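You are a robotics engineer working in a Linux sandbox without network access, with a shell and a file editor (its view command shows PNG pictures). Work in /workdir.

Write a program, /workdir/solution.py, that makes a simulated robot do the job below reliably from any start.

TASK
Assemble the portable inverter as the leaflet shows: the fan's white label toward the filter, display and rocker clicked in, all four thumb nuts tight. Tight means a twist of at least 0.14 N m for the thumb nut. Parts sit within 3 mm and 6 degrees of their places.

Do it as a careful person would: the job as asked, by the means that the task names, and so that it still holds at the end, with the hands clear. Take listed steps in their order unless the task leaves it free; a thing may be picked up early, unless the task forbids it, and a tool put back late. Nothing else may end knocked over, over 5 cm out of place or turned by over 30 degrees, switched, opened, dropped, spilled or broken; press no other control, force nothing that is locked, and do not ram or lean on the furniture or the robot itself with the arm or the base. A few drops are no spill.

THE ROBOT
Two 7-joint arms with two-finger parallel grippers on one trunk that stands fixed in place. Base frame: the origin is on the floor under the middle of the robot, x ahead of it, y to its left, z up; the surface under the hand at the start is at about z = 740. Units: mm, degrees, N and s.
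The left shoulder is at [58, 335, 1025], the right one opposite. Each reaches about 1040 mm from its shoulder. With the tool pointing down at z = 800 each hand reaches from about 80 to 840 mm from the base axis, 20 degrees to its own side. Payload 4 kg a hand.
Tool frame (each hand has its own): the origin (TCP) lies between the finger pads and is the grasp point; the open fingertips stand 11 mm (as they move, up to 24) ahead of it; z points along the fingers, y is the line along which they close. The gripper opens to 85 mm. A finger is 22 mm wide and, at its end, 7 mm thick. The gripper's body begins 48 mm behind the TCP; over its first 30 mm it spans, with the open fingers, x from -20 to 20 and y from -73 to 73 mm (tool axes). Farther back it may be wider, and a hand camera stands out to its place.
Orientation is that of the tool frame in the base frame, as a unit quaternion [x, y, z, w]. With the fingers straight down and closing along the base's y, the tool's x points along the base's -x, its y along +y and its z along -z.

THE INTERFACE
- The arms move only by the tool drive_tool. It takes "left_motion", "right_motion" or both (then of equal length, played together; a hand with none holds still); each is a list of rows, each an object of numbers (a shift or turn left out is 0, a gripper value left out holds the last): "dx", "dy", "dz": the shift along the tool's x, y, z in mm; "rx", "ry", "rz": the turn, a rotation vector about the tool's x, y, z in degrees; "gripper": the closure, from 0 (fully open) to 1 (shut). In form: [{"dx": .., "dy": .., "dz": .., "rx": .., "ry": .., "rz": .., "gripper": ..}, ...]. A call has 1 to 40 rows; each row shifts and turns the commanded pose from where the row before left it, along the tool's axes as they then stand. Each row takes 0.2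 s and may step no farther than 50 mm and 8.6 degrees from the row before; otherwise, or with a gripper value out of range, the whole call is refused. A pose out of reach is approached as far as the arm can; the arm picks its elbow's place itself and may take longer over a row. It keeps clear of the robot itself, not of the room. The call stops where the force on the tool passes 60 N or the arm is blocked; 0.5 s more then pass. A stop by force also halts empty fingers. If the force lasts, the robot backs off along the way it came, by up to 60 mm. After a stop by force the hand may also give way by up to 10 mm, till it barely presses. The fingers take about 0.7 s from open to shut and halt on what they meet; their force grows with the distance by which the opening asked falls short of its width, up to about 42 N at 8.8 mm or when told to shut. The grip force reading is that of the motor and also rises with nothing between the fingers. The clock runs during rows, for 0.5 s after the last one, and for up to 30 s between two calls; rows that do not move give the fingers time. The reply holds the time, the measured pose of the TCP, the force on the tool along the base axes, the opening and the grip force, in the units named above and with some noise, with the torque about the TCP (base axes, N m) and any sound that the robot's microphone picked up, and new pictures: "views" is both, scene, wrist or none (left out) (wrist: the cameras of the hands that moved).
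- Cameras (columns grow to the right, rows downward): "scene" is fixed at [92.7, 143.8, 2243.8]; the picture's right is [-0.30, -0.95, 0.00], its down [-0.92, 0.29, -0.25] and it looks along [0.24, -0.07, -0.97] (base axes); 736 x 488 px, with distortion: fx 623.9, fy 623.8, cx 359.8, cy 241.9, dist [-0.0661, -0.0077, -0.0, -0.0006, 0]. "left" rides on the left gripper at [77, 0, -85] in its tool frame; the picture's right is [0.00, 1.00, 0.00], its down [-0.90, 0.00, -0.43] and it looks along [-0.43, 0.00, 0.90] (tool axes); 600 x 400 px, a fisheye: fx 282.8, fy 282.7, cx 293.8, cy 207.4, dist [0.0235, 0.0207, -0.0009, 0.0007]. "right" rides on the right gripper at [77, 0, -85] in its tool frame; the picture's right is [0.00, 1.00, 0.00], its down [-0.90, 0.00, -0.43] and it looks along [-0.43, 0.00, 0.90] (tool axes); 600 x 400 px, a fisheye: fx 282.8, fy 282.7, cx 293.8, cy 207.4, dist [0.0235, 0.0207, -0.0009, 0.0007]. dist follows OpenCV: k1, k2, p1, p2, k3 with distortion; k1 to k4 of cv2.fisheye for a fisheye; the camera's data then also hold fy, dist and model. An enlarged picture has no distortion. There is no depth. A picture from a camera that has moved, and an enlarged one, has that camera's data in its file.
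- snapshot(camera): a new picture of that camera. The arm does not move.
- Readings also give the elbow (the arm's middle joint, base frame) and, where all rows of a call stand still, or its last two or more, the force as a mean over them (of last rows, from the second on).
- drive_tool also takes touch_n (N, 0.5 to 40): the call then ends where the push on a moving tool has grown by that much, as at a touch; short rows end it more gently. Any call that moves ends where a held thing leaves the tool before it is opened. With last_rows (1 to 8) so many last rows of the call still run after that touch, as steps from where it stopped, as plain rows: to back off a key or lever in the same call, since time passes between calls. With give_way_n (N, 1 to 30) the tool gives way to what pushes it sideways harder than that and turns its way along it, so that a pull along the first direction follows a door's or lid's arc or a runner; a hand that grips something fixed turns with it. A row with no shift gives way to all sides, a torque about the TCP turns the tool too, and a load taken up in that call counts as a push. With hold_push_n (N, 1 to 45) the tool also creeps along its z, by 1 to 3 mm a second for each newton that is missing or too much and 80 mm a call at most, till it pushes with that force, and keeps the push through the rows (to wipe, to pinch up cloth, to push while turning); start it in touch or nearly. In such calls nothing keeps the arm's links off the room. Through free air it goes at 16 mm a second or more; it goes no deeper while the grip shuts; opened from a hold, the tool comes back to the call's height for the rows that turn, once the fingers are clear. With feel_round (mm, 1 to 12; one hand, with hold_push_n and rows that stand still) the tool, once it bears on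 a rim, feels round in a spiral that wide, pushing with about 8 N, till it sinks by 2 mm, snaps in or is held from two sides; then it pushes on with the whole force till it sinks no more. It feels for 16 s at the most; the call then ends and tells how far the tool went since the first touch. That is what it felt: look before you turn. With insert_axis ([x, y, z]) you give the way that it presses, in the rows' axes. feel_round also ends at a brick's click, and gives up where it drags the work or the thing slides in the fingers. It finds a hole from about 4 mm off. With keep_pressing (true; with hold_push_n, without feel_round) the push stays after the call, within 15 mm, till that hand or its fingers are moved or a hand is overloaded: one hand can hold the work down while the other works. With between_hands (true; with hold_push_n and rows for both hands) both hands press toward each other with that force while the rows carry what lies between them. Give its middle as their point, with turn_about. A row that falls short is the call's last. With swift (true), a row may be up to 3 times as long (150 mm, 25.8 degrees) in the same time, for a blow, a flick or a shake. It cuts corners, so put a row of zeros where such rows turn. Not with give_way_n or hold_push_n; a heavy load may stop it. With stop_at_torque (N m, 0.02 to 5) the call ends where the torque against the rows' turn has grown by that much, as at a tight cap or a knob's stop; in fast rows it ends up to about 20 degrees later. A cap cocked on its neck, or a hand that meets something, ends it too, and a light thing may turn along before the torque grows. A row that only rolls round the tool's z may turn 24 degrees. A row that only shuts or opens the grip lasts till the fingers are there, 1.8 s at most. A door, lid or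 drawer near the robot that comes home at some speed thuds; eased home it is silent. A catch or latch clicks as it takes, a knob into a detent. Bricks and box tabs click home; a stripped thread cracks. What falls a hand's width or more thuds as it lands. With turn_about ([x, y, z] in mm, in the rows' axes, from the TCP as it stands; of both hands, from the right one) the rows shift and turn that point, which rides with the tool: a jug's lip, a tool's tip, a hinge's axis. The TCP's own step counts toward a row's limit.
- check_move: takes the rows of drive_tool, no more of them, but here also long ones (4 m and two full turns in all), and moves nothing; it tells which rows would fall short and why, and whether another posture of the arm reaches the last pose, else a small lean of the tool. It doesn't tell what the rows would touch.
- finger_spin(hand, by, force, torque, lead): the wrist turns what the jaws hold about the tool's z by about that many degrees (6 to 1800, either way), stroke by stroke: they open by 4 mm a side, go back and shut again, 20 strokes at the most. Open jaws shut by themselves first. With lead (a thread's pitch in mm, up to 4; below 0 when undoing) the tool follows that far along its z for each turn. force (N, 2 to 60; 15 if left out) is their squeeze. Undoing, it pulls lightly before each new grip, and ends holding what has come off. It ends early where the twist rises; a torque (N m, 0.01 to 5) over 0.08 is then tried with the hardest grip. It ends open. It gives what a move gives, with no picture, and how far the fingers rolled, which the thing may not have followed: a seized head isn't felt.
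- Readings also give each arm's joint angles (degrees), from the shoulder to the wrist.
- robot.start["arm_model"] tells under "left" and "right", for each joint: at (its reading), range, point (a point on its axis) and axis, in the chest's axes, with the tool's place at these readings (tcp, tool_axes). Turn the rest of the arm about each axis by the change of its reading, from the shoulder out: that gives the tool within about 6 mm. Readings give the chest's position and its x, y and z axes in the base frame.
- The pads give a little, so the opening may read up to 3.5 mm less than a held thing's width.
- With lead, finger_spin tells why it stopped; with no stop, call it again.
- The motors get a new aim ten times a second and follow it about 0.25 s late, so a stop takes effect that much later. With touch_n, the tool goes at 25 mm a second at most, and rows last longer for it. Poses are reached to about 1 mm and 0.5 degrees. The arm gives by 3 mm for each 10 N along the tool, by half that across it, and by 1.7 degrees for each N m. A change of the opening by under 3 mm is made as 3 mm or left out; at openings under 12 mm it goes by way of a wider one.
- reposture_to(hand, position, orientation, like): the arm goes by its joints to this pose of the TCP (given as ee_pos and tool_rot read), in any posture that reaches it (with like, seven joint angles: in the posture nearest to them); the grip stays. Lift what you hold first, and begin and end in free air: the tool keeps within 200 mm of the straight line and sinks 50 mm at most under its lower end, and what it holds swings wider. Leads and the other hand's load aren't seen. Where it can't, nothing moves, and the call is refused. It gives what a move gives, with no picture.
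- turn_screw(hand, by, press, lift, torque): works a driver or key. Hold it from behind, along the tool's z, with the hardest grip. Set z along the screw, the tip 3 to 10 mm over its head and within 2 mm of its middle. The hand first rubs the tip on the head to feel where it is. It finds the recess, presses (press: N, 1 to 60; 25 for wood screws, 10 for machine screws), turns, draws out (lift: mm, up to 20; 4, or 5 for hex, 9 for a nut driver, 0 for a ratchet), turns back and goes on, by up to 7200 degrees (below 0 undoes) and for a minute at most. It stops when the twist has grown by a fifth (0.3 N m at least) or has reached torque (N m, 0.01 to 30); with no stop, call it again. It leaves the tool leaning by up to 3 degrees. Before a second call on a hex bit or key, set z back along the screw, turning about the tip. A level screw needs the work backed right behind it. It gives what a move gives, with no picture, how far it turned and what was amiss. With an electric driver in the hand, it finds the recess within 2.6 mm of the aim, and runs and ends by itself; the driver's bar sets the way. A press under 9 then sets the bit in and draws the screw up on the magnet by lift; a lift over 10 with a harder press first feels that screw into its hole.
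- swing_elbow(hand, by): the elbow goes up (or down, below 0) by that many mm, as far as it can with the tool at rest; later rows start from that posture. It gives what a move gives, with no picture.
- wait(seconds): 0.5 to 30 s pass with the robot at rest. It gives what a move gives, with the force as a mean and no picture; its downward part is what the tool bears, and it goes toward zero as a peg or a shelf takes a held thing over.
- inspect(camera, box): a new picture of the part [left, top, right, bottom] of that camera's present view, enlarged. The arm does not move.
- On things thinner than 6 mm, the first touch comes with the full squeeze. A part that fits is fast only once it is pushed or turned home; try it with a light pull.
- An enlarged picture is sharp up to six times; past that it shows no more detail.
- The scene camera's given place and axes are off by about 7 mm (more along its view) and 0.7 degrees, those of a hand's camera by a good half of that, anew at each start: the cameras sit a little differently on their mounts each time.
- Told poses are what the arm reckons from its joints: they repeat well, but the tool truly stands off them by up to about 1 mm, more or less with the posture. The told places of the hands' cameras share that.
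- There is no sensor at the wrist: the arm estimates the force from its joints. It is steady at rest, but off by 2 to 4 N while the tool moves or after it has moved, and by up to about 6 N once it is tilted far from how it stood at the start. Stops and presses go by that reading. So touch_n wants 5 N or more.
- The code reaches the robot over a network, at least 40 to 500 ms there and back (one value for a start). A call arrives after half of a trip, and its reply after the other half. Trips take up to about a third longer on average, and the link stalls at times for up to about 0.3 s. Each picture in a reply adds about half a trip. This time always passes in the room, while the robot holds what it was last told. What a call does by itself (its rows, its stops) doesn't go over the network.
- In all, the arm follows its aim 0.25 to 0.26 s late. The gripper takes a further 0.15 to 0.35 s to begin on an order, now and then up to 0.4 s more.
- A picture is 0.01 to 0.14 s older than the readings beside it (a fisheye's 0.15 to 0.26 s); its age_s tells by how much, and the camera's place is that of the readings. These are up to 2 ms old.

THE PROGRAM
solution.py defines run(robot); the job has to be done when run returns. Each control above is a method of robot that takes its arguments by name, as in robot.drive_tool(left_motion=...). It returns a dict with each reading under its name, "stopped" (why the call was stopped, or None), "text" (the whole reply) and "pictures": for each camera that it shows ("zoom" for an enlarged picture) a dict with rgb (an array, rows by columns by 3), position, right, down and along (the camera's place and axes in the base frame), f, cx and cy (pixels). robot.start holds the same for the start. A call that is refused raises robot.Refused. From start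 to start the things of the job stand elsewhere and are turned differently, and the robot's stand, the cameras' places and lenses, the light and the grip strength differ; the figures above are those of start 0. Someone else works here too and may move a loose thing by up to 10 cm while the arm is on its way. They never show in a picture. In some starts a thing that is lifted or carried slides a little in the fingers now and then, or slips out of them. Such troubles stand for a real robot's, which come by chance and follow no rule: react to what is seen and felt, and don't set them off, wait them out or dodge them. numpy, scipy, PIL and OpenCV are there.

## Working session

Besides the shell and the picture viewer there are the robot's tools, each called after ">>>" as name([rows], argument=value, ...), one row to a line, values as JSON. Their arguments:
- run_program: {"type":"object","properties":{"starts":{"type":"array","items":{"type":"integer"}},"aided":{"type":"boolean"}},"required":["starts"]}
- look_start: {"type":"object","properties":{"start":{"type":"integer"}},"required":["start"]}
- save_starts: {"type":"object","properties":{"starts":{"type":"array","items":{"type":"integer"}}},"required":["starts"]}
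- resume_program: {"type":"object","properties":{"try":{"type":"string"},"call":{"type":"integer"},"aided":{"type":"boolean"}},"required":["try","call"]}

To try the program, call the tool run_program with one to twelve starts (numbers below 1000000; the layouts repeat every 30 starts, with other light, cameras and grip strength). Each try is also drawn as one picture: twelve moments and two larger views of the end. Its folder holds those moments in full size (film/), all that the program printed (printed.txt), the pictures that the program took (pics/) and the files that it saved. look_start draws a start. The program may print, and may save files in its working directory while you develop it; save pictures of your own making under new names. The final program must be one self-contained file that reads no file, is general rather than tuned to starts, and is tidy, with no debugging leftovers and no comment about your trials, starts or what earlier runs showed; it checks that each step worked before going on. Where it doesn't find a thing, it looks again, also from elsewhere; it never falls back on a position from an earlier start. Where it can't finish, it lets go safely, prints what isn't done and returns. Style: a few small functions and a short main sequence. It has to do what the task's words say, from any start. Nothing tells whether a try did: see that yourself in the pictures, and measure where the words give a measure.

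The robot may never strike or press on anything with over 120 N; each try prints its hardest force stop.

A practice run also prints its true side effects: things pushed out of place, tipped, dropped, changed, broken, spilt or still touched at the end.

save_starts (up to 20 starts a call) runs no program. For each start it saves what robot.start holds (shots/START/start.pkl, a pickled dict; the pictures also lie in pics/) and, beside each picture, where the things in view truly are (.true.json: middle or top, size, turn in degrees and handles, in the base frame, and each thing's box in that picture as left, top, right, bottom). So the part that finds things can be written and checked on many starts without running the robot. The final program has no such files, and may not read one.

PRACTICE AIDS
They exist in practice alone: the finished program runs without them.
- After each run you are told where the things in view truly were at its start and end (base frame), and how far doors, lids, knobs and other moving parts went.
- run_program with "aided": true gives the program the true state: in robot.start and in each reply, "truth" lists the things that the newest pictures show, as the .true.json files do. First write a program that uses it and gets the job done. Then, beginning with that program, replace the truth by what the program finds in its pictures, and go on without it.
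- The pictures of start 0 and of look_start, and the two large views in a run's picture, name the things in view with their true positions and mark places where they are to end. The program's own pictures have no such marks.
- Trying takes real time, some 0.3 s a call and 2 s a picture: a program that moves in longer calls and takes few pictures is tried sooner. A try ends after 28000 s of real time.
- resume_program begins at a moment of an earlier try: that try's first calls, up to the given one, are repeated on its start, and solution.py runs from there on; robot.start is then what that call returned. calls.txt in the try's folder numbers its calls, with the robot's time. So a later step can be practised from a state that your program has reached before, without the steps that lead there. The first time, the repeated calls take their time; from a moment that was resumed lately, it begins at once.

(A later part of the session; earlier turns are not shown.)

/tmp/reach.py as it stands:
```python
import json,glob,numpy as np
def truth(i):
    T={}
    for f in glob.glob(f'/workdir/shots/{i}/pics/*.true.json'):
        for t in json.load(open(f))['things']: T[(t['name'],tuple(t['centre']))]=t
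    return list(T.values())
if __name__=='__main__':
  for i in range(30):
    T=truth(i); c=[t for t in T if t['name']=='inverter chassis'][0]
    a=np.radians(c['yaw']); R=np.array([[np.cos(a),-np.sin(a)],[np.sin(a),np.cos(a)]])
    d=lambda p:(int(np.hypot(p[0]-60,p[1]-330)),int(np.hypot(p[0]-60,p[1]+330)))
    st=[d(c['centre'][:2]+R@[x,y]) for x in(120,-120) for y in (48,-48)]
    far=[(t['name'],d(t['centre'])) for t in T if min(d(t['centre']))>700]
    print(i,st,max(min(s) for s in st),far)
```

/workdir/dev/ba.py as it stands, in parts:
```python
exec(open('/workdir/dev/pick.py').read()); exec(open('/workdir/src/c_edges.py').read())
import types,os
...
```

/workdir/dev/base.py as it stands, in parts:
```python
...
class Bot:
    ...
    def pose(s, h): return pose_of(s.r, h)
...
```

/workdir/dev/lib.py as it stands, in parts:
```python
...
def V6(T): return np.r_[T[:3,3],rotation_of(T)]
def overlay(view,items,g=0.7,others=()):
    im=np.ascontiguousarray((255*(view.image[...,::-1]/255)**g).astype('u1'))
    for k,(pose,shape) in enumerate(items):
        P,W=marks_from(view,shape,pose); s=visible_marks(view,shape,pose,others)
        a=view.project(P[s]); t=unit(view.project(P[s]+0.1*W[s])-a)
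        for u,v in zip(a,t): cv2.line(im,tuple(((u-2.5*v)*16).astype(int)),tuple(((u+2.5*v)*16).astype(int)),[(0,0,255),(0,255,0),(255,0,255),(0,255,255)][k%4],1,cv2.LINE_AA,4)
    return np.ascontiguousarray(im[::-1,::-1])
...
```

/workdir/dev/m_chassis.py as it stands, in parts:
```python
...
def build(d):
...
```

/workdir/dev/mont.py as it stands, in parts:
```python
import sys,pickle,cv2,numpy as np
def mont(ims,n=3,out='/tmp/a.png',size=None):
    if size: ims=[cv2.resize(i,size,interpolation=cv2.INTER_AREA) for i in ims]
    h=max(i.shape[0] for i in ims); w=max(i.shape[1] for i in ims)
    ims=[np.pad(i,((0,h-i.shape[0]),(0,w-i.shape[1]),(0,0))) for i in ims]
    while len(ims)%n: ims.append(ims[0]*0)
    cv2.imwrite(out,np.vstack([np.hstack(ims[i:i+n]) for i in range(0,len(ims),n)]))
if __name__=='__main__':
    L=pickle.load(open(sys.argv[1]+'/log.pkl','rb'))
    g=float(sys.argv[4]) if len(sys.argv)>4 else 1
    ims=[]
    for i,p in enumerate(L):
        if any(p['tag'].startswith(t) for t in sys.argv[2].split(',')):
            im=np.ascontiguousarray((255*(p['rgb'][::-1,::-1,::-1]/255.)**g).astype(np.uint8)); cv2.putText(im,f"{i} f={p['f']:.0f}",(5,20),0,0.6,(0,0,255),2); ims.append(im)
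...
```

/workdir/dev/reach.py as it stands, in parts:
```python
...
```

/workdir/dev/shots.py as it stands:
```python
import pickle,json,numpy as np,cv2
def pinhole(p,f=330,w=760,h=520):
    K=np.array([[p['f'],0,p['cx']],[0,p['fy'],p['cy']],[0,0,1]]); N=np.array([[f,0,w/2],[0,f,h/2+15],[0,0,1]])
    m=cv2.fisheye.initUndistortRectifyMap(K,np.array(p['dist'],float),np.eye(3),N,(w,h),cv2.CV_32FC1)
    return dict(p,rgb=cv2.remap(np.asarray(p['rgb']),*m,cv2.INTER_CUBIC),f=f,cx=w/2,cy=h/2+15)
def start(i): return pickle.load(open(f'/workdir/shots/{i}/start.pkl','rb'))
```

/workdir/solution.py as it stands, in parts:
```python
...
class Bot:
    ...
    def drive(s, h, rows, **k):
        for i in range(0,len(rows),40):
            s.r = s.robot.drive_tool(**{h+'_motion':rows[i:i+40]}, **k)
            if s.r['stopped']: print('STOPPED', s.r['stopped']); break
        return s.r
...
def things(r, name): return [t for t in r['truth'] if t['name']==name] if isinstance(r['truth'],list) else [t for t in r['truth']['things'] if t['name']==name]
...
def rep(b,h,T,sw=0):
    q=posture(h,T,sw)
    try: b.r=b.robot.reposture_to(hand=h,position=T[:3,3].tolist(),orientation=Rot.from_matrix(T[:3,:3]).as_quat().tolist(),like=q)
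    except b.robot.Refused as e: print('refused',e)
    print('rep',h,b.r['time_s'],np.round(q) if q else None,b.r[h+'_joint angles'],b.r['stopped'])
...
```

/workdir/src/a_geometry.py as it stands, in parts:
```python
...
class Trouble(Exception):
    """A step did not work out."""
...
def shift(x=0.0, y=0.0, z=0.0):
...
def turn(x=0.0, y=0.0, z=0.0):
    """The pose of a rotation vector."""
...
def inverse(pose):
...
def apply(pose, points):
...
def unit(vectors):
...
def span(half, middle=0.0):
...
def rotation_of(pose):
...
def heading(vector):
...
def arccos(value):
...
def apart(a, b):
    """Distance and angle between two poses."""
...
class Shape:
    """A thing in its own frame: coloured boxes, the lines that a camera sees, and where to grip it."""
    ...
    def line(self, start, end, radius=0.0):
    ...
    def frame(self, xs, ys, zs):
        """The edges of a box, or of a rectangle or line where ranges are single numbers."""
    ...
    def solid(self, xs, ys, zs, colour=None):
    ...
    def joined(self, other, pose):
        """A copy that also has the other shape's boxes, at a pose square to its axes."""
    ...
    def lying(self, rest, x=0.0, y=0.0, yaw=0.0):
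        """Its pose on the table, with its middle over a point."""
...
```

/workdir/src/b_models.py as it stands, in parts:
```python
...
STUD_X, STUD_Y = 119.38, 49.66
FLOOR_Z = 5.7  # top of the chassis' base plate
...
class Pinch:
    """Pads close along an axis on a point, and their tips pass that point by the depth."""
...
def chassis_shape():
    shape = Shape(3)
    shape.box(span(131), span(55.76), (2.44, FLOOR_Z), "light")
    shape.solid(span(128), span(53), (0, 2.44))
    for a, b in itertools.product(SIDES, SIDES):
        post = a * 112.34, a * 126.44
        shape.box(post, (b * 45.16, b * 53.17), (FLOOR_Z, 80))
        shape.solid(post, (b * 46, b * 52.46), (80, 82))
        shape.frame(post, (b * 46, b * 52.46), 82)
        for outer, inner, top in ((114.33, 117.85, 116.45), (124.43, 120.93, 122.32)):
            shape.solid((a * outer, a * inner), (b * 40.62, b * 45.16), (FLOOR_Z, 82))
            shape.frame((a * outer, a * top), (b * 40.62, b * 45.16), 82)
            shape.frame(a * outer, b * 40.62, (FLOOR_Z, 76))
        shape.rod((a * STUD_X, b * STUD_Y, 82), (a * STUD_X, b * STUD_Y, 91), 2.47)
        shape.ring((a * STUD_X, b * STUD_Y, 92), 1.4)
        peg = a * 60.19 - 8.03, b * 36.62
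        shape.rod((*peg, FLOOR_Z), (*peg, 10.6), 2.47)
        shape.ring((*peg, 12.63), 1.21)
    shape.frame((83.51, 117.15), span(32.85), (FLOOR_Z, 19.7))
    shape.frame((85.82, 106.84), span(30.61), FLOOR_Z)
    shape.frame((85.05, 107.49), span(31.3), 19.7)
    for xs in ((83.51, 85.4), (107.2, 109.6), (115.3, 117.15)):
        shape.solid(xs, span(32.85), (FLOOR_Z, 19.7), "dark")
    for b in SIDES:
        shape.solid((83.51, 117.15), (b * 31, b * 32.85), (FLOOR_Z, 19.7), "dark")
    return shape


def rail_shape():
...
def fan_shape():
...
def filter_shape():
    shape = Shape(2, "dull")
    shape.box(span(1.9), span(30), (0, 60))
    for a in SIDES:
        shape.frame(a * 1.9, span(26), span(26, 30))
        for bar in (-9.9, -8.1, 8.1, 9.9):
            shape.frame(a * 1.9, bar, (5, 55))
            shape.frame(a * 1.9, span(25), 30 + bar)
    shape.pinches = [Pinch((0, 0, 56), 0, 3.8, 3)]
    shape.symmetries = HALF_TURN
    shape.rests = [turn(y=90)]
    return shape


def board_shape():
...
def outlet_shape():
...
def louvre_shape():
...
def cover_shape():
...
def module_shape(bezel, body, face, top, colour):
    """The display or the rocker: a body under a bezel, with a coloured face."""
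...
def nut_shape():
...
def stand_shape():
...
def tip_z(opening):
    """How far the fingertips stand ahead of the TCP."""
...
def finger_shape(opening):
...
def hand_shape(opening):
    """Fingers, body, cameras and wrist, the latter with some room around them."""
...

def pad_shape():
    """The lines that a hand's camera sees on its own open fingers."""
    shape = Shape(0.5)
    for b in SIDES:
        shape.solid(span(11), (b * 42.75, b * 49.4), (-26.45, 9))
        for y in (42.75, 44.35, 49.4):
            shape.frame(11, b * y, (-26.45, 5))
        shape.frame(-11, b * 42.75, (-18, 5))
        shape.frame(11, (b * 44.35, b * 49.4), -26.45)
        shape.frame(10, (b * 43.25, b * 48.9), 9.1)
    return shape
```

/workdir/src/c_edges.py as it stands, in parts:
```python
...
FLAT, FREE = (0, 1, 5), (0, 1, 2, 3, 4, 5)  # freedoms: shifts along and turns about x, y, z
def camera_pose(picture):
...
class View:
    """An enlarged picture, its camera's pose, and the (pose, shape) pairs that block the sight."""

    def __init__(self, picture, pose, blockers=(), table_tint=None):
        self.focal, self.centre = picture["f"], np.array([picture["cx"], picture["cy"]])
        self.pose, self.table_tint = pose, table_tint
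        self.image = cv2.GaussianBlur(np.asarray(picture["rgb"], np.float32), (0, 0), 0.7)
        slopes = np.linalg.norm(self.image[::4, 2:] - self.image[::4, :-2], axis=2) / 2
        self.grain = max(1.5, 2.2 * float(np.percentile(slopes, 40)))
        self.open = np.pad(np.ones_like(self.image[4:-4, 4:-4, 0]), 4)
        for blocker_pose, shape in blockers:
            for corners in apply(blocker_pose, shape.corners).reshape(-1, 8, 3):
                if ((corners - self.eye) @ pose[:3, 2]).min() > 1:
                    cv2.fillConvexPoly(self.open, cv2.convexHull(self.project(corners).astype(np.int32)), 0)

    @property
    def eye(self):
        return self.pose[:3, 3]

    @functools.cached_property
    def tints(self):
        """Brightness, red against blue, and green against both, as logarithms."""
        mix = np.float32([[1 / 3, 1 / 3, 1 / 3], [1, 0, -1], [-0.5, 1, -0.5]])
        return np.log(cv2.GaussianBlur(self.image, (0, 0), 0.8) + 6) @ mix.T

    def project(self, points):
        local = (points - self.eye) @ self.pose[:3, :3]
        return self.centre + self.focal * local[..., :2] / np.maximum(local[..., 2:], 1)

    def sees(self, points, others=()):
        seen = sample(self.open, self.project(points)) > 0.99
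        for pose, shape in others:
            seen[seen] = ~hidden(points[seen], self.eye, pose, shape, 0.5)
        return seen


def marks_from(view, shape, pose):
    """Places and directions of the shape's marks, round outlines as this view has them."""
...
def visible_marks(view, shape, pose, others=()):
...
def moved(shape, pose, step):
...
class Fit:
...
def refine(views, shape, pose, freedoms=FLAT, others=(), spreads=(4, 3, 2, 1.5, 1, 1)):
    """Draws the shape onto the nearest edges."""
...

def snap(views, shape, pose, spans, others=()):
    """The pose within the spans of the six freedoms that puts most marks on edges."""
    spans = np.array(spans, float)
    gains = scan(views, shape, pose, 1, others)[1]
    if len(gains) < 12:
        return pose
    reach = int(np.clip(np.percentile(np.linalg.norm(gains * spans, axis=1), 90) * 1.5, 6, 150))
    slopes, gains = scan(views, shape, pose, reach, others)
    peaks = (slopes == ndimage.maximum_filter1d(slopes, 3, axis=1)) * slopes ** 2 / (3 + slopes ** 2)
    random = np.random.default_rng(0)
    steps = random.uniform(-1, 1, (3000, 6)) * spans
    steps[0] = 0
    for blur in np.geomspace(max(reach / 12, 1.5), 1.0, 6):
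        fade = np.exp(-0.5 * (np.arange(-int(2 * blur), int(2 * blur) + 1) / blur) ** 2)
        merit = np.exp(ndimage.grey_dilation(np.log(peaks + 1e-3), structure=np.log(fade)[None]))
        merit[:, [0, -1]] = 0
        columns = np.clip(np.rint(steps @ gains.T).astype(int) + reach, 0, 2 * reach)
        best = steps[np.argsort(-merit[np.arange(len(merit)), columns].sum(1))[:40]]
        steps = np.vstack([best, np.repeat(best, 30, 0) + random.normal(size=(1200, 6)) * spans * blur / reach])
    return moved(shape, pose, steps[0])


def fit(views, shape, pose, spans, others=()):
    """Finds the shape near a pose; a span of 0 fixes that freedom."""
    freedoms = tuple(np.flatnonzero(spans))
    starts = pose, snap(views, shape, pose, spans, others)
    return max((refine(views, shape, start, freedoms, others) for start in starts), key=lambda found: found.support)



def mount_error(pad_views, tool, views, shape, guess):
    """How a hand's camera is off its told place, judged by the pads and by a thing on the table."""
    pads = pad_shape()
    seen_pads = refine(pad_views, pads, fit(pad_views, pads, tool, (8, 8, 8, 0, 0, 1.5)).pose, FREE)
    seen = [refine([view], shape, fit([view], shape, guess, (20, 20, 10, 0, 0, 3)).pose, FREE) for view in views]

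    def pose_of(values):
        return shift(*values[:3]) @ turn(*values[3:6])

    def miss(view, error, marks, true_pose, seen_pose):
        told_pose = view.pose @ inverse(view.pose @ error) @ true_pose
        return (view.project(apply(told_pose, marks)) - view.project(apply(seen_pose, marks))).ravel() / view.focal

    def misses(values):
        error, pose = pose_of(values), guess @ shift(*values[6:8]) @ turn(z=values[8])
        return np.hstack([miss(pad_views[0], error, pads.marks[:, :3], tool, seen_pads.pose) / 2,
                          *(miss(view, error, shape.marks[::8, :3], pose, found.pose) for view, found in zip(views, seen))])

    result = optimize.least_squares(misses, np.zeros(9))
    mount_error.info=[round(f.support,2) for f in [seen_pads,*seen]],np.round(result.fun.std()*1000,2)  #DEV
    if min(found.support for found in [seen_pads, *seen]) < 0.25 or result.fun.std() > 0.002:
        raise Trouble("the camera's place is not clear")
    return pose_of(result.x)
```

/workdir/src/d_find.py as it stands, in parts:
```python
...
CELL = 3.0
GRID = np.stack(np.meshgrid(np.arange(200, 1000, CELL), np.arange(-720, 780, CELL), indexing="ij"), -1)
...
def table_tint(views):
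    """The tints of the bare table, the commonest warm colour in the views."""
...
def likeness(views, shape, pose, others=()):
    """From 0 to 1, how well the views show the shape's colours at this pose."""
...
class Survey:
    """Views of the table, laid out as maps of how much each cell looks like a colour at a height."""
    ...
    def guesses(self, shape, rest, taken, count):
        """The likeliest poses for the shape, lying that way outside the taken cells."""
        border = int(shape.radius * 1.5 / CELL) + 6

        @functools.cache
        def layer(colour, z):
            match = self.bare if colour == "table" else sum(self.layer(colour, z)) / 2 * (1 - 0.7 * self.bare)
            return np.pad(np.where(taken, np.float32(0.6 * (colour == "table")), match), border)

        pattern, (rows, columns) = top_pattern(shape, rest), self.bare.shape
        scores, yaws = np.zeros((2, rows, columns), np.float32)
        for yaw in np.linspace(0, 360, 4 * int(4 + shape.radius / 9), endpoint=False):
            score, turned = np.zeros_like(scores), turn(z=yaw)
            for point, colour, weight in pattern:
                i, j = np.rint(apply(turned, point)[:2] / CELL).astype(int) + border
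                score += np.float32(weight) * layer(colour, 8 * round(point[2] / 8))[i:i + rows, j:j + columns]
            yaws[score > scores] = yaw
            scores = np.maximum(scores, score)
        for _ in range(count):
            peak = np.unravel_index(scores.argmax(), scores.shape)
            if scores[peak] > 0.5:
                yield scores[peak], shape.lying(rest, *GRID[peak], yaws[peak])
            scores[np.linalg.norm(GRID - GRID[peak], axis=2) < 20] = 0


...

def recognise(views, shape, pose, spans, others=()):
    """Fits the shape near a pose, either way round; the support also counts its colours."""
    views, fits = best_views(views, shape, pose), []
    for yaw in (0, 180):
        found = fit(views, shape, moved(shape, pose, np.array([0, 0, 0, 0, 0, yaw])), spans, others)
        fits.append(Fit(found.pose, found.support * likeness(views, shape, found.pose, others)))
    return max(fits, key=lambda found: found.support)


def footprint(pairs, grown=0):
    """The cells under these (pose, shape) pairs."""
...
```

View /tmp/a.png

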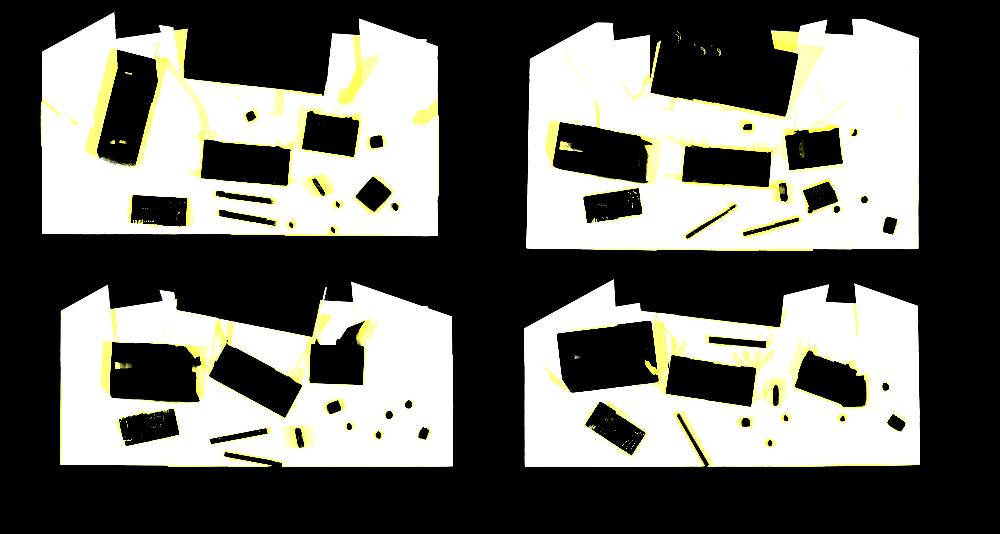

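```bash
cd /workdir && cat > /tmp/u.py <<'E'
exec(open('/workdir/dev/lib.py').read())
ims=[]
for r in (6,17,21,26):
    L=pickle.load(open(f'/workdir/runs/006_start{r}/log.pkl','rb'))
    for h in('left',):
        F=[p for p in L if p['tag']=='finger' and p['hand']==h]; V=[View(p,camera_pose(p)) for p in F]
        for sp in (8,14):
            f=fit(V,pad_shape(),F[0]['tool'],(sp,sp,sp,0,0,1.5)); print(r,h,round(f.support,2),V6(inverse(F[0]['tool'])@f.pose),V[0].grain)
        ims+=[overlay(v,[(f.pose,pad_shape())],.5) for v in V]
mont(ims,4,size=(400,400))
E
python /tmp/u.py
```

```text
6 left 0.54 [ 3.42  0.28  9.09  0.03 -0.   -0.16] 1.8883877873420716
6 left 0.54 [ 3.42  0.26  9.94  0.03 -0.   -0.19] 1.8883877873420716
17 left 0.82 [ 0.72 -1.34  6.61 -0.17 -0.    0.96] 2.6474477767944338
17 left 0.74 [ 0.72 -1.4   5.07 -0.15 -0.    0.84] 2.6474477767944338
21 left 0.65 [-3.11  2.1   4.45 -0.04 -0.    0.24] 1.5
21 left 0.62 [-3.12  2.09  8.15 -0.05 -0.    0.29] 1.5
26 left 0.52 [ 2.67 -0.19  8.96  0.03  0.   -0.17] 1.5600795507431031
26 left 0.57 [ 2.67 -0.18  6.09  0.03  0.   -0.15] 1.5600795507431031
```

View /tmp/a.png

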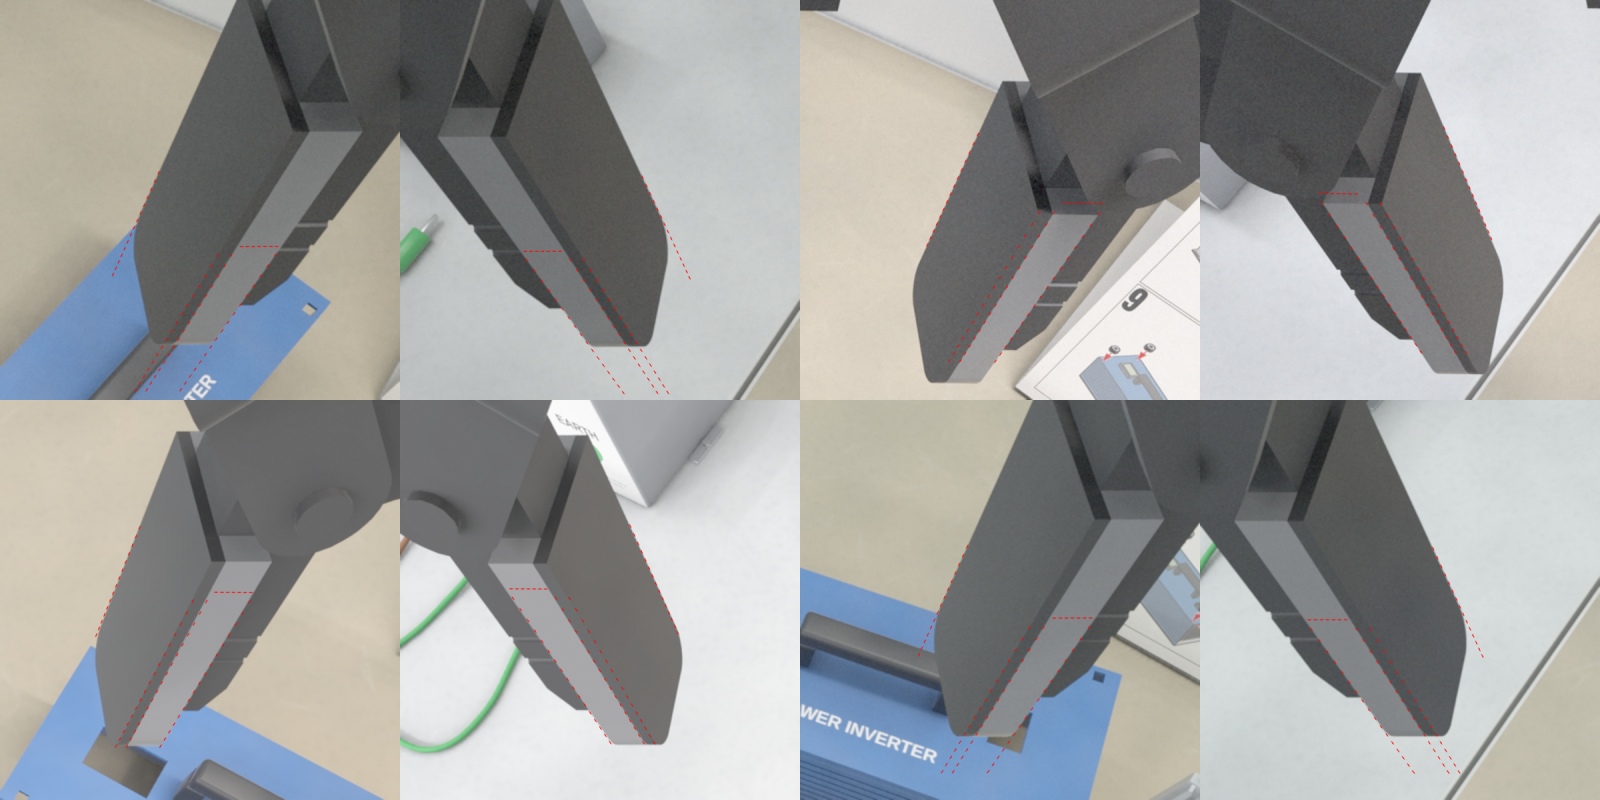

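```bash
cd /workdir && python - <<'E'
s=open('/workdir/src/c_edges.py').read()
s=s.replace('''        steps = np.vstack([best, np.repeat(best, 30, 0) + random.normal(size=(1200, 6)) * spans * blur / reach])
''','''        nudged = np.repeat(best, 25, 0) + random.normal(size=(1000, 6)) * spans * blur / reach
        slid = best[random.integers(8, size=600)] + random.uniform(-2, 2, (600, 1)) * np.tile(slides, (200, 1))
        steps = np.clip(np.vstack([best, nudged, slid]), -spans, spans)
''').replace('''    steps[0] = 0
''','''    steps[0] = 0
    slides = np.hstack([pose[:3, :3].T, np.zeros((3, 3))]) * spans  # long edges leave these ways loose
''')
s=s.replace('(8, 8, 8, 0, 0, 1.5)','(13, 13, 13, 0, 0, 1.5)')
open('/workdir/src/c_edges.py','w').write(s)
E
python /tmp/u.py
```

```text
6 left 0.61 [ 3.43  0.27  6.6   0.03 -0.   -0.17] 1.8883877873420716
6 left 0.54 [ 3.42  0.26  9.94  0.03 -0.   -0.19] 1.8883877873420716
17 left 0.82 [ 0.72 -1.34  6.61 -0.17 -0.    0.96] 2.6474477767944338
17 left 0.76 [ 0.73 -1.38  9.56 -0.15 -0.    0.84] 2.6474477767944338
21 left 0.65 [-3.11  2.1   4.46 -0.05 -0.    0.25] 1.5
21 left 0.65 [-3.15  1.94  4.16  0.02  0.   -0.12] 1.5
26 left 0.52 [ 2.67 -0.19  8.96  0.03  0.   -0.17] 1.5600795507431031
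26 left 0.52 [ 2.67 -0.19  8.96  0.03  0.   -0.17] 1.5600795507431031
```

```bash
cd /workdir && python - <<'E'
s=open('/workdir/src/c_edges.py').read()
a=s.index('def snap('); b=s.index('def fit(')
s=s[:a]+'''def edge_distances(view, points, ways):
    """For marks at many poses, the pixels to the nearest edge that runs their way."""
    pixels = view.project(points)
    along = view.project(points + ways) - pixels
    sector = np.rint(np.arctan2(along[..., 1], along[..., 0]) * (8 / np.pi)).astype(int) % 8
    column, row = np.clip(pixels + 0.5, 0, np.array(view.open.shape[::-1]) - 1).astype(int).transpose(2, 0, 1)
    return view.distances[sector, row, column] / np.float32(4)


def snap(views, shape, pose, spans, others=()):
    """The pose within the spans of the six freedoms that puts most marks on edges."""
    random, middle, sights = np.random.default_rng(0), apply(pose, shape.middle), []
    for view in views:
        chosen = random.permutation(np.flatnonzero(visible_marks(view, shape, pose, others)))[:180 // len(views)]
        points, ways = marks_from(view, shape, pose)
        sights.append((view, points[chosen] - middle, ways[chosen]))
    reach = max(view.focal / math.dist(view.eye, middle) for view in views) * (
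        max(spans[:3]) + math.radians(max(spans[3:])) * shape.radius / 2)
    steps = random.uniform(-1, 1, (2500, 6)) * spans
    steps[0] = 0
    for blur in np.geomspace(max(reach / 7, 2), 1.2, 7):
        turns = Rotation.from_rotvec(-steps[:, 3:], degrees=True).as_matrix()
        distances = np.hstack([edge_distances(view, points @ turns + middle + steps[:, None, :3], ways @ turns)
                               for view, points, ways in sights])
        best = steps[np.argsort(-np.sum(1 / (1 + (distances / blur) ** 2), axis=1), kind="stable")[:30]]
        nudged = np.repeat(best, 20, 0) + random.normal(size=(600, 6)) * spans * 0.7 * blur / reach
        slides = np.hstack([pose[:3, :3].T, np.zeros((3, 3))]) * spans  # long edges leave these ways loose
        slid = best[random.integers(5, size=150)] + random.uniform(-1, 1, (150, 1)) * np.tile(slides, (50, 1))
        steps = np.clip(np.vstack([best, nudged, slid]), -np.array(spans), spans)
    return moved(shape, pose, steps[0])


'''+s[b:]
s=s.replace('''    def project(self, points):''','''    @functools.cached_property
    def distances(self):
        """For eight directions, quarter pixels to the nearest edge that runs that way."""
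        dx, dy = cv2.Sobel(self.image, -1, 1, 0), cv2.Sobel(self.image, -1, 0, 1)
        edges = cv2.Canny(dx.astype(np.int16), dy.astype(np.int16), 7 * self.grain, 12 * self.grain, L2gradient=True) > 0
        doubled = np.angle(np.sum((dy[edges] - 1j * dx[edges]) ** 2, axis=1))
        maps = np.ones((8, *edges.shape), np.uint8)
        for sector, blank in enumerate(maps):
            blank[edges] = np.cos(doubled - sector * np.pi / 4) < 0.77
            blank[:] = np.minimum(4 * cv2.distanceTransform(blank, cv2.DIST_L2, 3), 255)
        return maps

    def project(self, points):''')
open('/workdir/src/c_edges.py','w').write(s)
E
python /tmp/u.py;  python /tmp/t.py 21
```

```text
6 left 0.89 [ 3.44  0.31 -5.66  0.02 -0.   -0.09] 1.8883877873420716
6 left 0.82 [ 3.43  0.28 -3.36  0.03 -0.   -0.15] 1.8883877873420716
17 left 0.82 [ 0.72 -1.34  6.61 -0.17 -0.    0.96] 2.6474477767944338
17 left 0.82 [ 0.72 -1.34  6.61 -0.17 -0.    0.96] 2.6474477767944338
21 left 0.65 [-3.11  2.12  3.76 -0.05 -0.    0.27] 1.5
21 left 0.65 [-3.11  2.1   4.45 -0.05 -0.    0.24] 1.5
26 left 0.89 [ 2.68 -0.14 -6.65  0.01  0.   -0.08] 1.5600795507431031
26 left 0.89 [ 2.68 -0.14 -6.65  0.01  0.   -0.08] 1.5600795507431031
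21 chassis [-1. -1.] 1 [0.62 0.93 0.49 0.81] 0.4 1.3
21 cover [-0. -2.] 0 [0.53 0.74 0.35 0.66] 0.5 0.9
21 board [ 1. -1.] 90 [0.44 0.81 0.28 0.66] 0.6 0.7
21 stand [-2. -1.] 360 [0.67 0.83 0.5  0.76] 0.6 0.7
21 rail [-0. -2.] 360 [0.76 0.88 0.54 0.82] 0.3 0.6
21 rail [-2. -2.] 360 [0.67 0.8  0.38 0.8 ] 0.3 0.6
21 louvre [ 1. 11.] 140 [0.27 0.67 0.23 0.7  0.19 0.64 0.15 0.62] 1.1 0.6
21 fan [ 1. -2.] 3 [0.56 0.9  0.46 0.8 ] 0.2 0.6
21 display [-1. -1.] 0 [0.57 0.87 0.3  0.59] 0.2 0.7
21 rocker [-0. -2.] 360 [0.37 0.7 ] 0.2 0.3
21 nut [-1. -2.] 131 [0.85 0.99 0.81 0.95] 0.1 0.6
21 nut [-0. -2.] 181 [0.81 0.95 0.29 0.92] 0.1 0.6
21 nut [286. 123.] 31 [0.56 0.91 0.29 0.92] 0.1 0.6
21 nut [-1. -2.] 320 [0.68 0.89 0.29 0.92] 0.1 0.6
```

```bash
cd /workdir && sed -i 's|1 / (1 + (distances / blur) \*\* 2)|1 / (1 + distances / blur)|' src/c_edges.py && python - <<'E'
s=open('/workdir/src/b_models.py').read()
a=s.index('def pad_shape')
s=s[:a]+'''def pad_shape():
    """The lines that a hand's camera sees on its own open fingers."""
    shape = Shape(1.5)
    for b in SIDES:
        shape.solid(span(11), (b * 42.75, b * 49.4), (-26.45, 9))
        shape.frame(-11, b * 42.75, (-18, 5))
        for y in (42.75, 44.35, 49.4):
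            shape.frame(11, b * y, (-26.45, 5))
    shape.spacing = 0.3
    for b in SIDES:
        shape.frame(11, (b * 44.35, b * 49.4), -26.45)
        shape.frame(10, (b * 43.25, b * 48.9), 9.1)
    return shape


'''
open('/workdir/src/b_models.py','w').write(s)
E
cat > /tmp/u.py <<'E'
exec(open('/workdir/dev/lib.py').read())
ims=[]
for r in (6,17,21,26):
    L=pickle.load(open(f'/workdir/runs/006_start{r}/log.pkl','rb'))
    for h in('left','right'):
        F=[p for p in L if p['tag']=='finger' and p['hand']==h]; V=[View(p,camera_pose(p)) for p in F]; o=[]
        for k in range(4):
            P=F[0]['tool']@shift(*np.random.normal(size=3)*2)
            for sp in (13,6,3): f=fit(V,pad_shape(),P,(sp,sp,13,0,0,1.5)); P=f.pose
            o.append(np.r_[f.support,V6(inverse(F[0]['tool'])@P)[[0,1,2,5]]])
        print(r,h,np.mean(o,0),np.ptp(o,0))
        if r in(6,21): ims+=[overlay(v,[(f.pose,pad_shape())],.5) for v in V]
mont(ims,4,size=(400,400))
E
python /tmp/u.py
```

```text
6 left [ 0.89  3.44  0.31 -5.66 -0.09] [0. 0. 0. 0. 0.]
6 right [ 0.77  5.81 -7.16 -1.08 -0.14] [0. 0. 0. 0. 0.]
17 left [ 0.83  0.72 -1.34  6.61  0.96] [0. 0. 0. 0. 0.]
17 right [ 0.89 -1.27  0.4   1.9   0.28] [0. 0. 0. 0. 0.]
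21 left [ 0.68 -3.14  1.94  4.15 -0.12] [0. 0. 0. 0. 0.]
21 right [ 0.77 -1.1  -0.38 -1.25 -0.44] [0. 0. 0. 0. 0.]
26 left [ 0.89  2.68 -0.14 -6.65 -0.08] [0. 0. 0. 0. 0.]
26 right [ 0.87 -2.43 -1.38 -1.58 -0.83] [0. 0. 0. 0. 0.]
```

View /tmp/a.png

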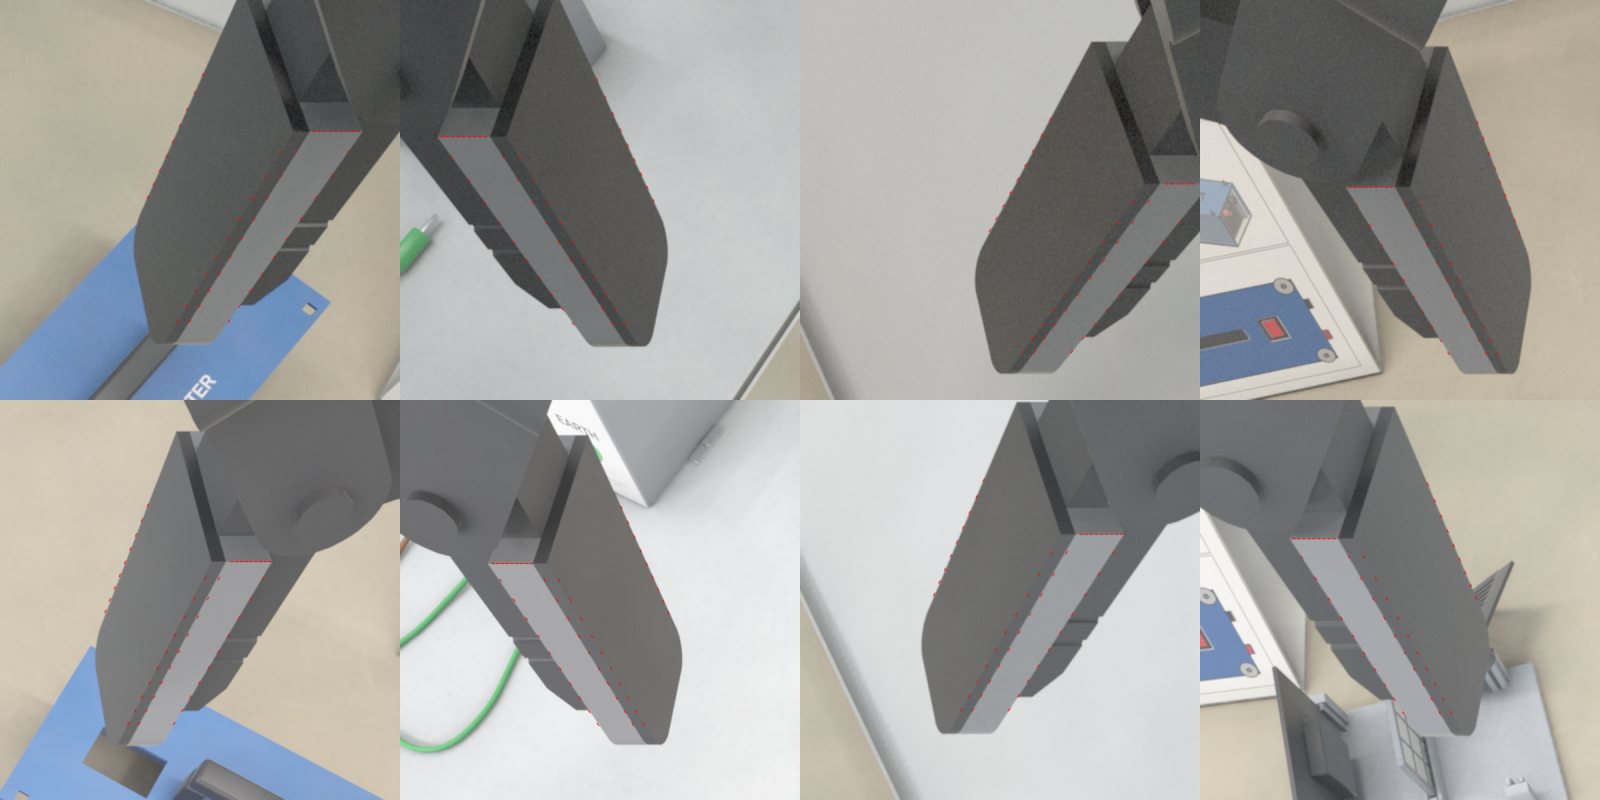

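```bash
cd /workdir && sed -i 's/(b \* 42.75, b \* 49.4), (-26.45, 9))/(b * 42.75, b * 49.4), (-26.45, 5))/' src/b_models.py && python /tmp/u.py && python - <<'E'
import pickle
s=pickle.load(open('shots/0/start.pkl','rb'))
print(list(s)); m=s['arm_model']['right']; print([j['range'] for j in m['joints']] if 'joints' in m else m); print({k:v for k,v in s['pictures']['left'].items() if k!='rgb'})
E
```

```text
6 left [ 0.89  3.44  0.31 -5.66 -0.09] [0. 0. 0. 0. 0.]
6 right [ 0.75  5.83 -7.15 -1.05 -0.12] [0.   0.02 0.06 0.14 0.13]
17 left [ 0.79  0.73 -1.33  6.62  0.97] [0. 0. 0. 0. 0.]
17 right [ 0.88 -1.27  0.4   1.9   0.27] [0. 0. 0. 0. 0.]
21 left [ 0.67 -3.17  1.94  4.17 -0.12] [0. 0. 0. 0. 0.]
21 right [ 0.69 -1.1  -0.38 -1.25 -0.44] [0. 0. 0. 0. 0.]
26 left [ 0.89  2.68 -0.14 -6.65 -0.08] [0. 0. 0. 0. 0.]
26 right [ 0.89 -2.42 -1.38 -1.57 -0.81] [0. 0. 0. 0. 0.]
['stopped', 'text', 'time_s', 'left_ee_pos', 'left_tool_rot', 'left_contact_force', 'left_moment', 'left_opening', 'left_grasp_force', 'left_joint angles', 'left_elbow', 'right_ee_pos', 'right_tool_rot', 'right_contact_force', 'right_moment', 'right_opening', 'right_grasp_force', 'right_joint angles', 'right_elbow', 'chest position', 'chest axes', 'pictures', 'arm_model']
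{'at': [-22.22, 33.15, -62.34, 82.92, 29.35, 81.39, 139.48], 'range': [[-175.0, 175.0], [-126.0, 126.0], [-175.0, 175.0], [2.0, 145.0], [-175.0, 175.0], [-117.0, 117.0], [-175.0, 175.0]], 'point': [[60.0, -330.0, -128.4], [58.0, -335.0, 0.0], [162.0, -384.4, 176.1], [265.3, -423.4, 355.4], [418.7, -285.0, 327.5], [498.3, -216.8, 311.7], [498.3, -216.6, 144.3]], 'axis': [[0.0, 0.0, 1.0], [0.3782, 0.9257, 0.0], [-0.5062, 0.2068, -0.8373], [-0.5109, 0.7102, 0.4843], [-0.7519, -0.6423, 0.1487], [-0.6496, 0.7603, -0.0004], [-0.0009, -0.0003, 1.0]], 'slides': [False, False, False, False, False, False, False], 'tcp': [498.4, -216.6, 2.2], 'tool_axes': [[-1.0, 0.0002, -0.0009], [0.0002, 1.0, 0.0003], [0.0009, 0.0003, -1.0]]}
{'position': array([ 414.4,  231.8, 1153.9]), 'right': array([-0.0016,  1.    ,  0.0012]), 'down': array([9.027e-01, 9.000e-04, 4.302e-01]), 'along': array([ 0.4302,  0.0018, -0.9027]), 'f': 282.8, 'cx': 293.8, 'cy': 207.4, 'fy': 282.7, 'dist': array([ 0.0235,  0.0207, -0.0009,  0.0007]), 'model': 'fisheye', 'age_s': 0.171}
```

```bash
cd /workdir && python - <<'E'
s=open('/workdir/src/c_edges.py').read()
a=s.index('def fit('); b=s.index('def mount_error')
s=s[:a]+'''def fit(views, shape, pose, spans, others=()):
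    """Finds the shape near a pose; a span of 0 fixes that freedom."""
    freedoms = tuple(np.flatnonzero(spans))
    near = refine(views, shape, pose, freedoms, others)
    far = refine(views, shape, snap(views, shape, pose, spans, others), freedoms, others)
    return far if far.support > near.support + 0.015 else near


def flat(mm, degrees):
    return mm, mm, 0, 0, 0, degrees


def free(mm, degrees):
    return mm, mm, mm, degrees, degrees, degrees


'''+s[b:]
s=s.replace('''    seen_pads = refine(pad_views, pads, fit(pad_views, pads, tool, (13, 13, 13, 0, 0, 1.5)).pose, FREE)
''','''    seen_pads = Fit(tool, 0.0)
    for mm in (13, 6, 3):
        seen_pads = fit(pad_views, pads, seen_pads.pose, (mm, mm, 13, 0, 0, 1.5))
    seen_pads = refine(pad_views, pads, seen_pads.pose, FREE)
''')
open('/workdir/src/c_edges.py','w').write(s)
s=open('/workdir/src/b_models.py').read()
s=s.replace('''        peg = a * 60.19''','''        shape.pinches.append(Pinch((a * STUD_X, b * 49, 74), 0, 14.1, 10))
        peg = a * 60.19''')
s=s.replace("[Pinch((0, 0, 56), 0, 3.8, 3)]","[Pinch((0, 0, 56), 0, 3.8, 3), Pinch((0, 0, 25), 1, 60, 1, 2)]")
open('/workdir/src/b_models.py','w').write(s)
E
cat > src/e_arm.py <<'E'
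# ---------------------------------------------------------------- the arms

UPPER_ARM, FOREARM, WRIST_TO_TCP = 421.0, 314.5, 309.5
DOWN = turn(y=180)
WIDE_BOX = [124, 0, 464, 340]
PAD_BOXES = [[115, 225, 255, 365], [335, 225, 475, 365]]


def rows_between(start, end, step):
    distance, angle = apart(start, end)
    count = max(1, math.ceil(distance / step), math.ceil(angle / min(6, step)))
    spin = rotation_of(inverse(start) @ end) / count
    shifts = [(end - start)[:3, 3] @ (start @ turn(*spin * i))[:3, :3] / count for i in range(count)]
    return [dict(zip(("dx", "dy", "dz", "rx", "ry", "rz"), map(float, (*part, *spin)))) for part in shifts]


class Arm:
    def __init__(self, robot, side, sign):
        self.robot, self.side = robot, side
        self.sign, self.signs = sign, np.array([-sign, 1, sign, 1, sign, 1, sign])
        self.shoulder = np.array([60.0, 330 * sign, 1025])
        self.load = self.grip = self.hold = None  # the thing in the hand, and its pose there
        self.read(robot.start)
        self.aim = self.parking = self.pose
        self.lens = robot.start["pictures"][side]
        self.mount = inverse(self.pose) @ camera_pose(self.lens)
        self.mount_error, self.table_tint = np.eye(4), None

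    def read(self, reply):
        self.pose = shift(*reply[f"{self.side}_ee_pos"])
        self.pose[:3, :3] = Rotation.from_quat(reply[f"{self.side}_tool_rot"]).as_matrix()
        self.opening = min(85.0, max(0.0, reply[f"{self.side}_opening"]))
        self.joints = np.array(reply[f"{self.side}_joint angles"])
        if self.load:
            self.load.pose = self.pose @ self.hold

    def call(self, control, **arguments):
        try:
            reply = getattr(self.robot, control)(**arguments)
        except self.robot.Refused as refusal:
            raise Trouble(f"the robot refused: {refusal}") from refusal
        self.read(reply)
        if reply["stopped"] or control in ("reposture_to", "finger_spin"):
            self.aim = self.pose
        return reply

    def posture(self, pose):
        """Joint angles for a pose with the elbow straight over the arm's line, or None."""
        reach = apply(pose, (0, 0, -WRIST_TO_TCP)) - self.shoulder
        length = math.hypot(*reach)
        if not 300 < length < 729 or reach[0] < 130:
            return None
        swing = heading(reach)
        lift = arccos(reach[2] / length) - arccos((UPPER_ARM ** 2 + length ** 2 - FOREARM ** 2) / (2 * UPPER_ARM * length))
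        elbow = arccos((length ** 2 - UPPER_ARM ** 2 - FOREARM ** 2) / (2 * UPPER_ARM * FOREARM))
        hand = turn(y=-lift - elbow) @ turn(z=-swing) @ pose
        for way in SIDES:
            twist, bend = heading(way * hand[:, 2]), way * arccos(hand[2, 2])
            roll = -heading(way * hand[2])
            if abs(twist) < 135 and abs(bend) < 112 and abs(roll) < 168:
                return self.signs * (swing, lift, 0, elbow, twist, bend, roll)
        return None

    def pose_at(self, joints):
        pose = shift(*self.shoulder)
        lengths = 0, 0, UPPER_ARM, FOREARM, 0, 0, WRIST_TO_TCP
        for axis, angle, length in zip("zyzyzyz", self.signs * joints, lengths):
            pose = pose @ turn(**{axis: angle}) @ shift(z=length)
        return pose @ turn(z=180)

    def strain(self, pose):
        """A cost that grows near the joints' limits."""
        joints = self.posture(pose)
        if joints is None:
            return math.inf
        _, _, _, elbow, twist, bend, roll = np.abs(joints)
        return sum(max(0, excess) for excess in (35 - elbow, (twist - 70) / 3, 25 - bend, bend - 100, (roll - 140) / 2)) / 6

    def bodies(self, pose=None):
        """The hand and its load as (pose, shape) pairs."""
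        pose = self.pose if pose is None else pose
        return [(pose, hand_shape(round(self.opening)))] + ([(pose @ self.hold, self.load.shape)] if self.load else [])

    def drive(self, rows, **options):
        return self.call("drive_tool", **{f"{self.side}_motion": rows}, **options)

    def feel_to(self, pose, step=3.0, touch=8.0):
        """Goes straight to a pose; tells why it stopped short, if it did."""
        rows = rows_between(self.aim, pose, step)
        for first in range(0, len(rows), 40):
            stopped = self.drive(rows[first:first + 40], **({"touch_n": touch} if touch else {}))["stopped"]
            if stopped:
                return stopped
        self.aim = pose if apart(self.pose, pose)[0] < 4 else self.pose
        return None if self.aim is pose else "it fell short"

    def move_to(self, pose, step=25.0):
        stopped = self.feel_to(pose, step, touch=None)
        if stopped:
            raise Trouble(f"the {self.side} arm was stopped: {stopped}")

    def swing_to(self, pose):
        orientation = Rotation.from_matrix(pose[:3, :3]).as_quat()
        stopped = self.call("reposture_to", hand=self.side, position=pose[:3, 3].tolist(),
                            orientation=orientation.tolist(), like=self.posture(pose).tolist())["stopped"]
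        if stopped:
            raise Trouble(f"the {self.side} arm was stopped: {stopped}")
        self.aim = pose

    def open_to(self, opening):
        if abs(min(opening, 85) - self.opening) > 1.5:
            self.drive([{"gripper": float(np.clip(1 - opening / 85, 0, 1))}])

    def inspect(self, box, with_fingers=False):
        self.call("wait", seconds=0.5)
        picture = self.robot.inspect(camera=self.side, box=box)["pictures"]["zoom"]
        fingers = [] if with_fingers else [(self.pose, finger_shape(round(self.opening)))]
        return View(picture, camera_pose(picture) @ self.mount_error, fingers, self.table_tint)

    def view(self, point, radius):
        """An enlarged picture of what lies round a point."""
        local = apply(inverse(self.pose @ self.mount @ self.mount_error), point)
        angle = math.atan2(math.hypot(*local[:2]), local[2])
        centre = (self.lens["cx"], self.lens["cy"]) + self.lens["f"] * angle * unit(local[:2])
        half = int(np.clip(self.lens["f"] * math.atan(radius / math.hypot(*local)), 45, 170))
        column, row = np.clip(centre, half, np.subtract((600, 400), half)).astype(int).tolist()
        return self.inspect([column - half, row - half, column + half, row + half])

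    def camera_at(self, place, yaw, slant):
        """The pose that puts the camera at a place, looking that far off straight down."""
        pitch = arccos(self.mount[2, 2]) - slant
        return shift(*place) @ turn(z=yaw) @ DOWN @ turn(y=pitch) @ shift(*-self.mount[:3, 3])


E
cat > src/f_bench.py <<'E'
# ---------------------------------------------------------------- the bench

CRUISE_Z = TABLE_Z + 140  # hands and loads travel above this
SEEN = 0.3  # least support of a thing that is there
SURVEY_PLACES = {"right": [(430, -330), (540, -250), (430, -60)], "left": [(430, 430), (520, 270), (430, 110)]}
STAND_SLOTS = {"filter": [shift(z=7)], "outlet": [shift(55.1 * a, 0, 7) for a in SIDES]}
STAND_SLOTS["louvre"] = STAND_SLOTS["outlet"]


@dataclass(eq=False)
class Thing:
    name: str
    shape: Shape
    pose: np.ndarray = None

    @property
    def centre(self):
        return apply(self.pose, self.shape.middle)


class Bench:
    """The arms, and what is known of the things on the table and of the room round it."""

    def __init__(self, robot):
        self.arms = [Arm(robot, "right", -1), Arm(robot, "left", 1)]
        shapes = [("chassis", chassis_shape()), ("cover", cover_shape()), ("board", board_shape()),
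                  ("stand", stand_shape()), ("outlet", outlet_shape()), ("filter", filter_shape()),
                  *[("rail", rail_shape())] * 2, ("fan", fan_shape()),
                  ("display", module_shape(22.85, 20, (18.07, 11.06), 19.2, "mint")), ("louvre", louvre_shape()),
                  ("rocker", module_shape(12.45, 9.45, (8, 12), 21.7, "red")), *[("nut", nut_shape())] * 4]
        self.things = [Thing(name, shape) for name, shape in shapes]
        self.chassis = self.things[0]
        self.table, self.room = Shape(), []
        self.table.solid((0, 1300), span(900), (0, TABLE_Z))
        self.bare = self.wall_y = None

    def named(self, name):
        return [thing for thing in self.things if thing.name == name]

    def other(self, arm):
        return self.arms[arm is self.arms[0]]

    def pairs(self, *without):
        return [(thing.pose, thing.shape) for thing in self.things if thing.pose is not None and thing not in without]

    # ---- moving about

    def raised(self, arm, pose, inward=0.0):
        """The pose lifted to cruising height, and drawn toward the arm's home as far as asked or needed."""
        lowest = min(apply(body, shape.corners)[:, 2].min() for body, shape in arm.bodies(pose))
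        pose = shift(z=max(0.0, CRUISE_Z - lowest)) @ pose
        homeward = np.subtract((430, 230 * arm.sign), pose[:2, 3])
        poses = (shift(*homeward * share) @ pose for share in np.arange(inward, 1.01, 0.03))
        return next((drawn for drawn in poses if arm.posture(drawn) is not None), pose)

    def rise(self, arm, inward=0.0):
        pose = self.raised(arm, arm.aim, inward)
        if apart(pose, arm.aim)[0] > 3:
            arm.move_to(pose)

    def swing_gap(self, arm, start, end):
        """The least clearance on the way between two poses."""
        first, last = arm.posture(start), arm.posture(end)
        if last is None:
            return -math.inf
        obstacles = self.pairs(arm.load) + self.room + self.other(arm).bodies()
        return min(gap(*body, obstacles, 20) for joints in np.linspace(arm.joints if first is None else first, last, 16)
                   for body in arm.bodies(arm.pose_at(joints)))

    def travel(self, arm, pose):
        """Takes the hand to cruising height over a pose, by the most direct way that is clear."""
        ways = []
        for inwards in sorted(itertools.product((0, 0.25, 0.6, 1), repeat=2), key=sum):
            start, end = self.raised(arm, arm.aim, inwards[0]), self.raised(arm, pose, inwards[1])
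            ways.append((self.swing_gap(arm, start, end), inwards[0], end))
            if ways[-1][0] > 15:
                break
        clearance, inward, end = max(ways, key=lambda way: way[0])
        if clearance < 0:
            raise Trouble(f"the {arm.side} arm has no clear way")
        self.rise(arm)
        self.rise(arm, inward)
        arm.swing_to(end)
        if apart(end, self.raised(arm, pose))[0] > 3:
            arm.move_to(self.raised(arm, pose))

    def park(self, arm):
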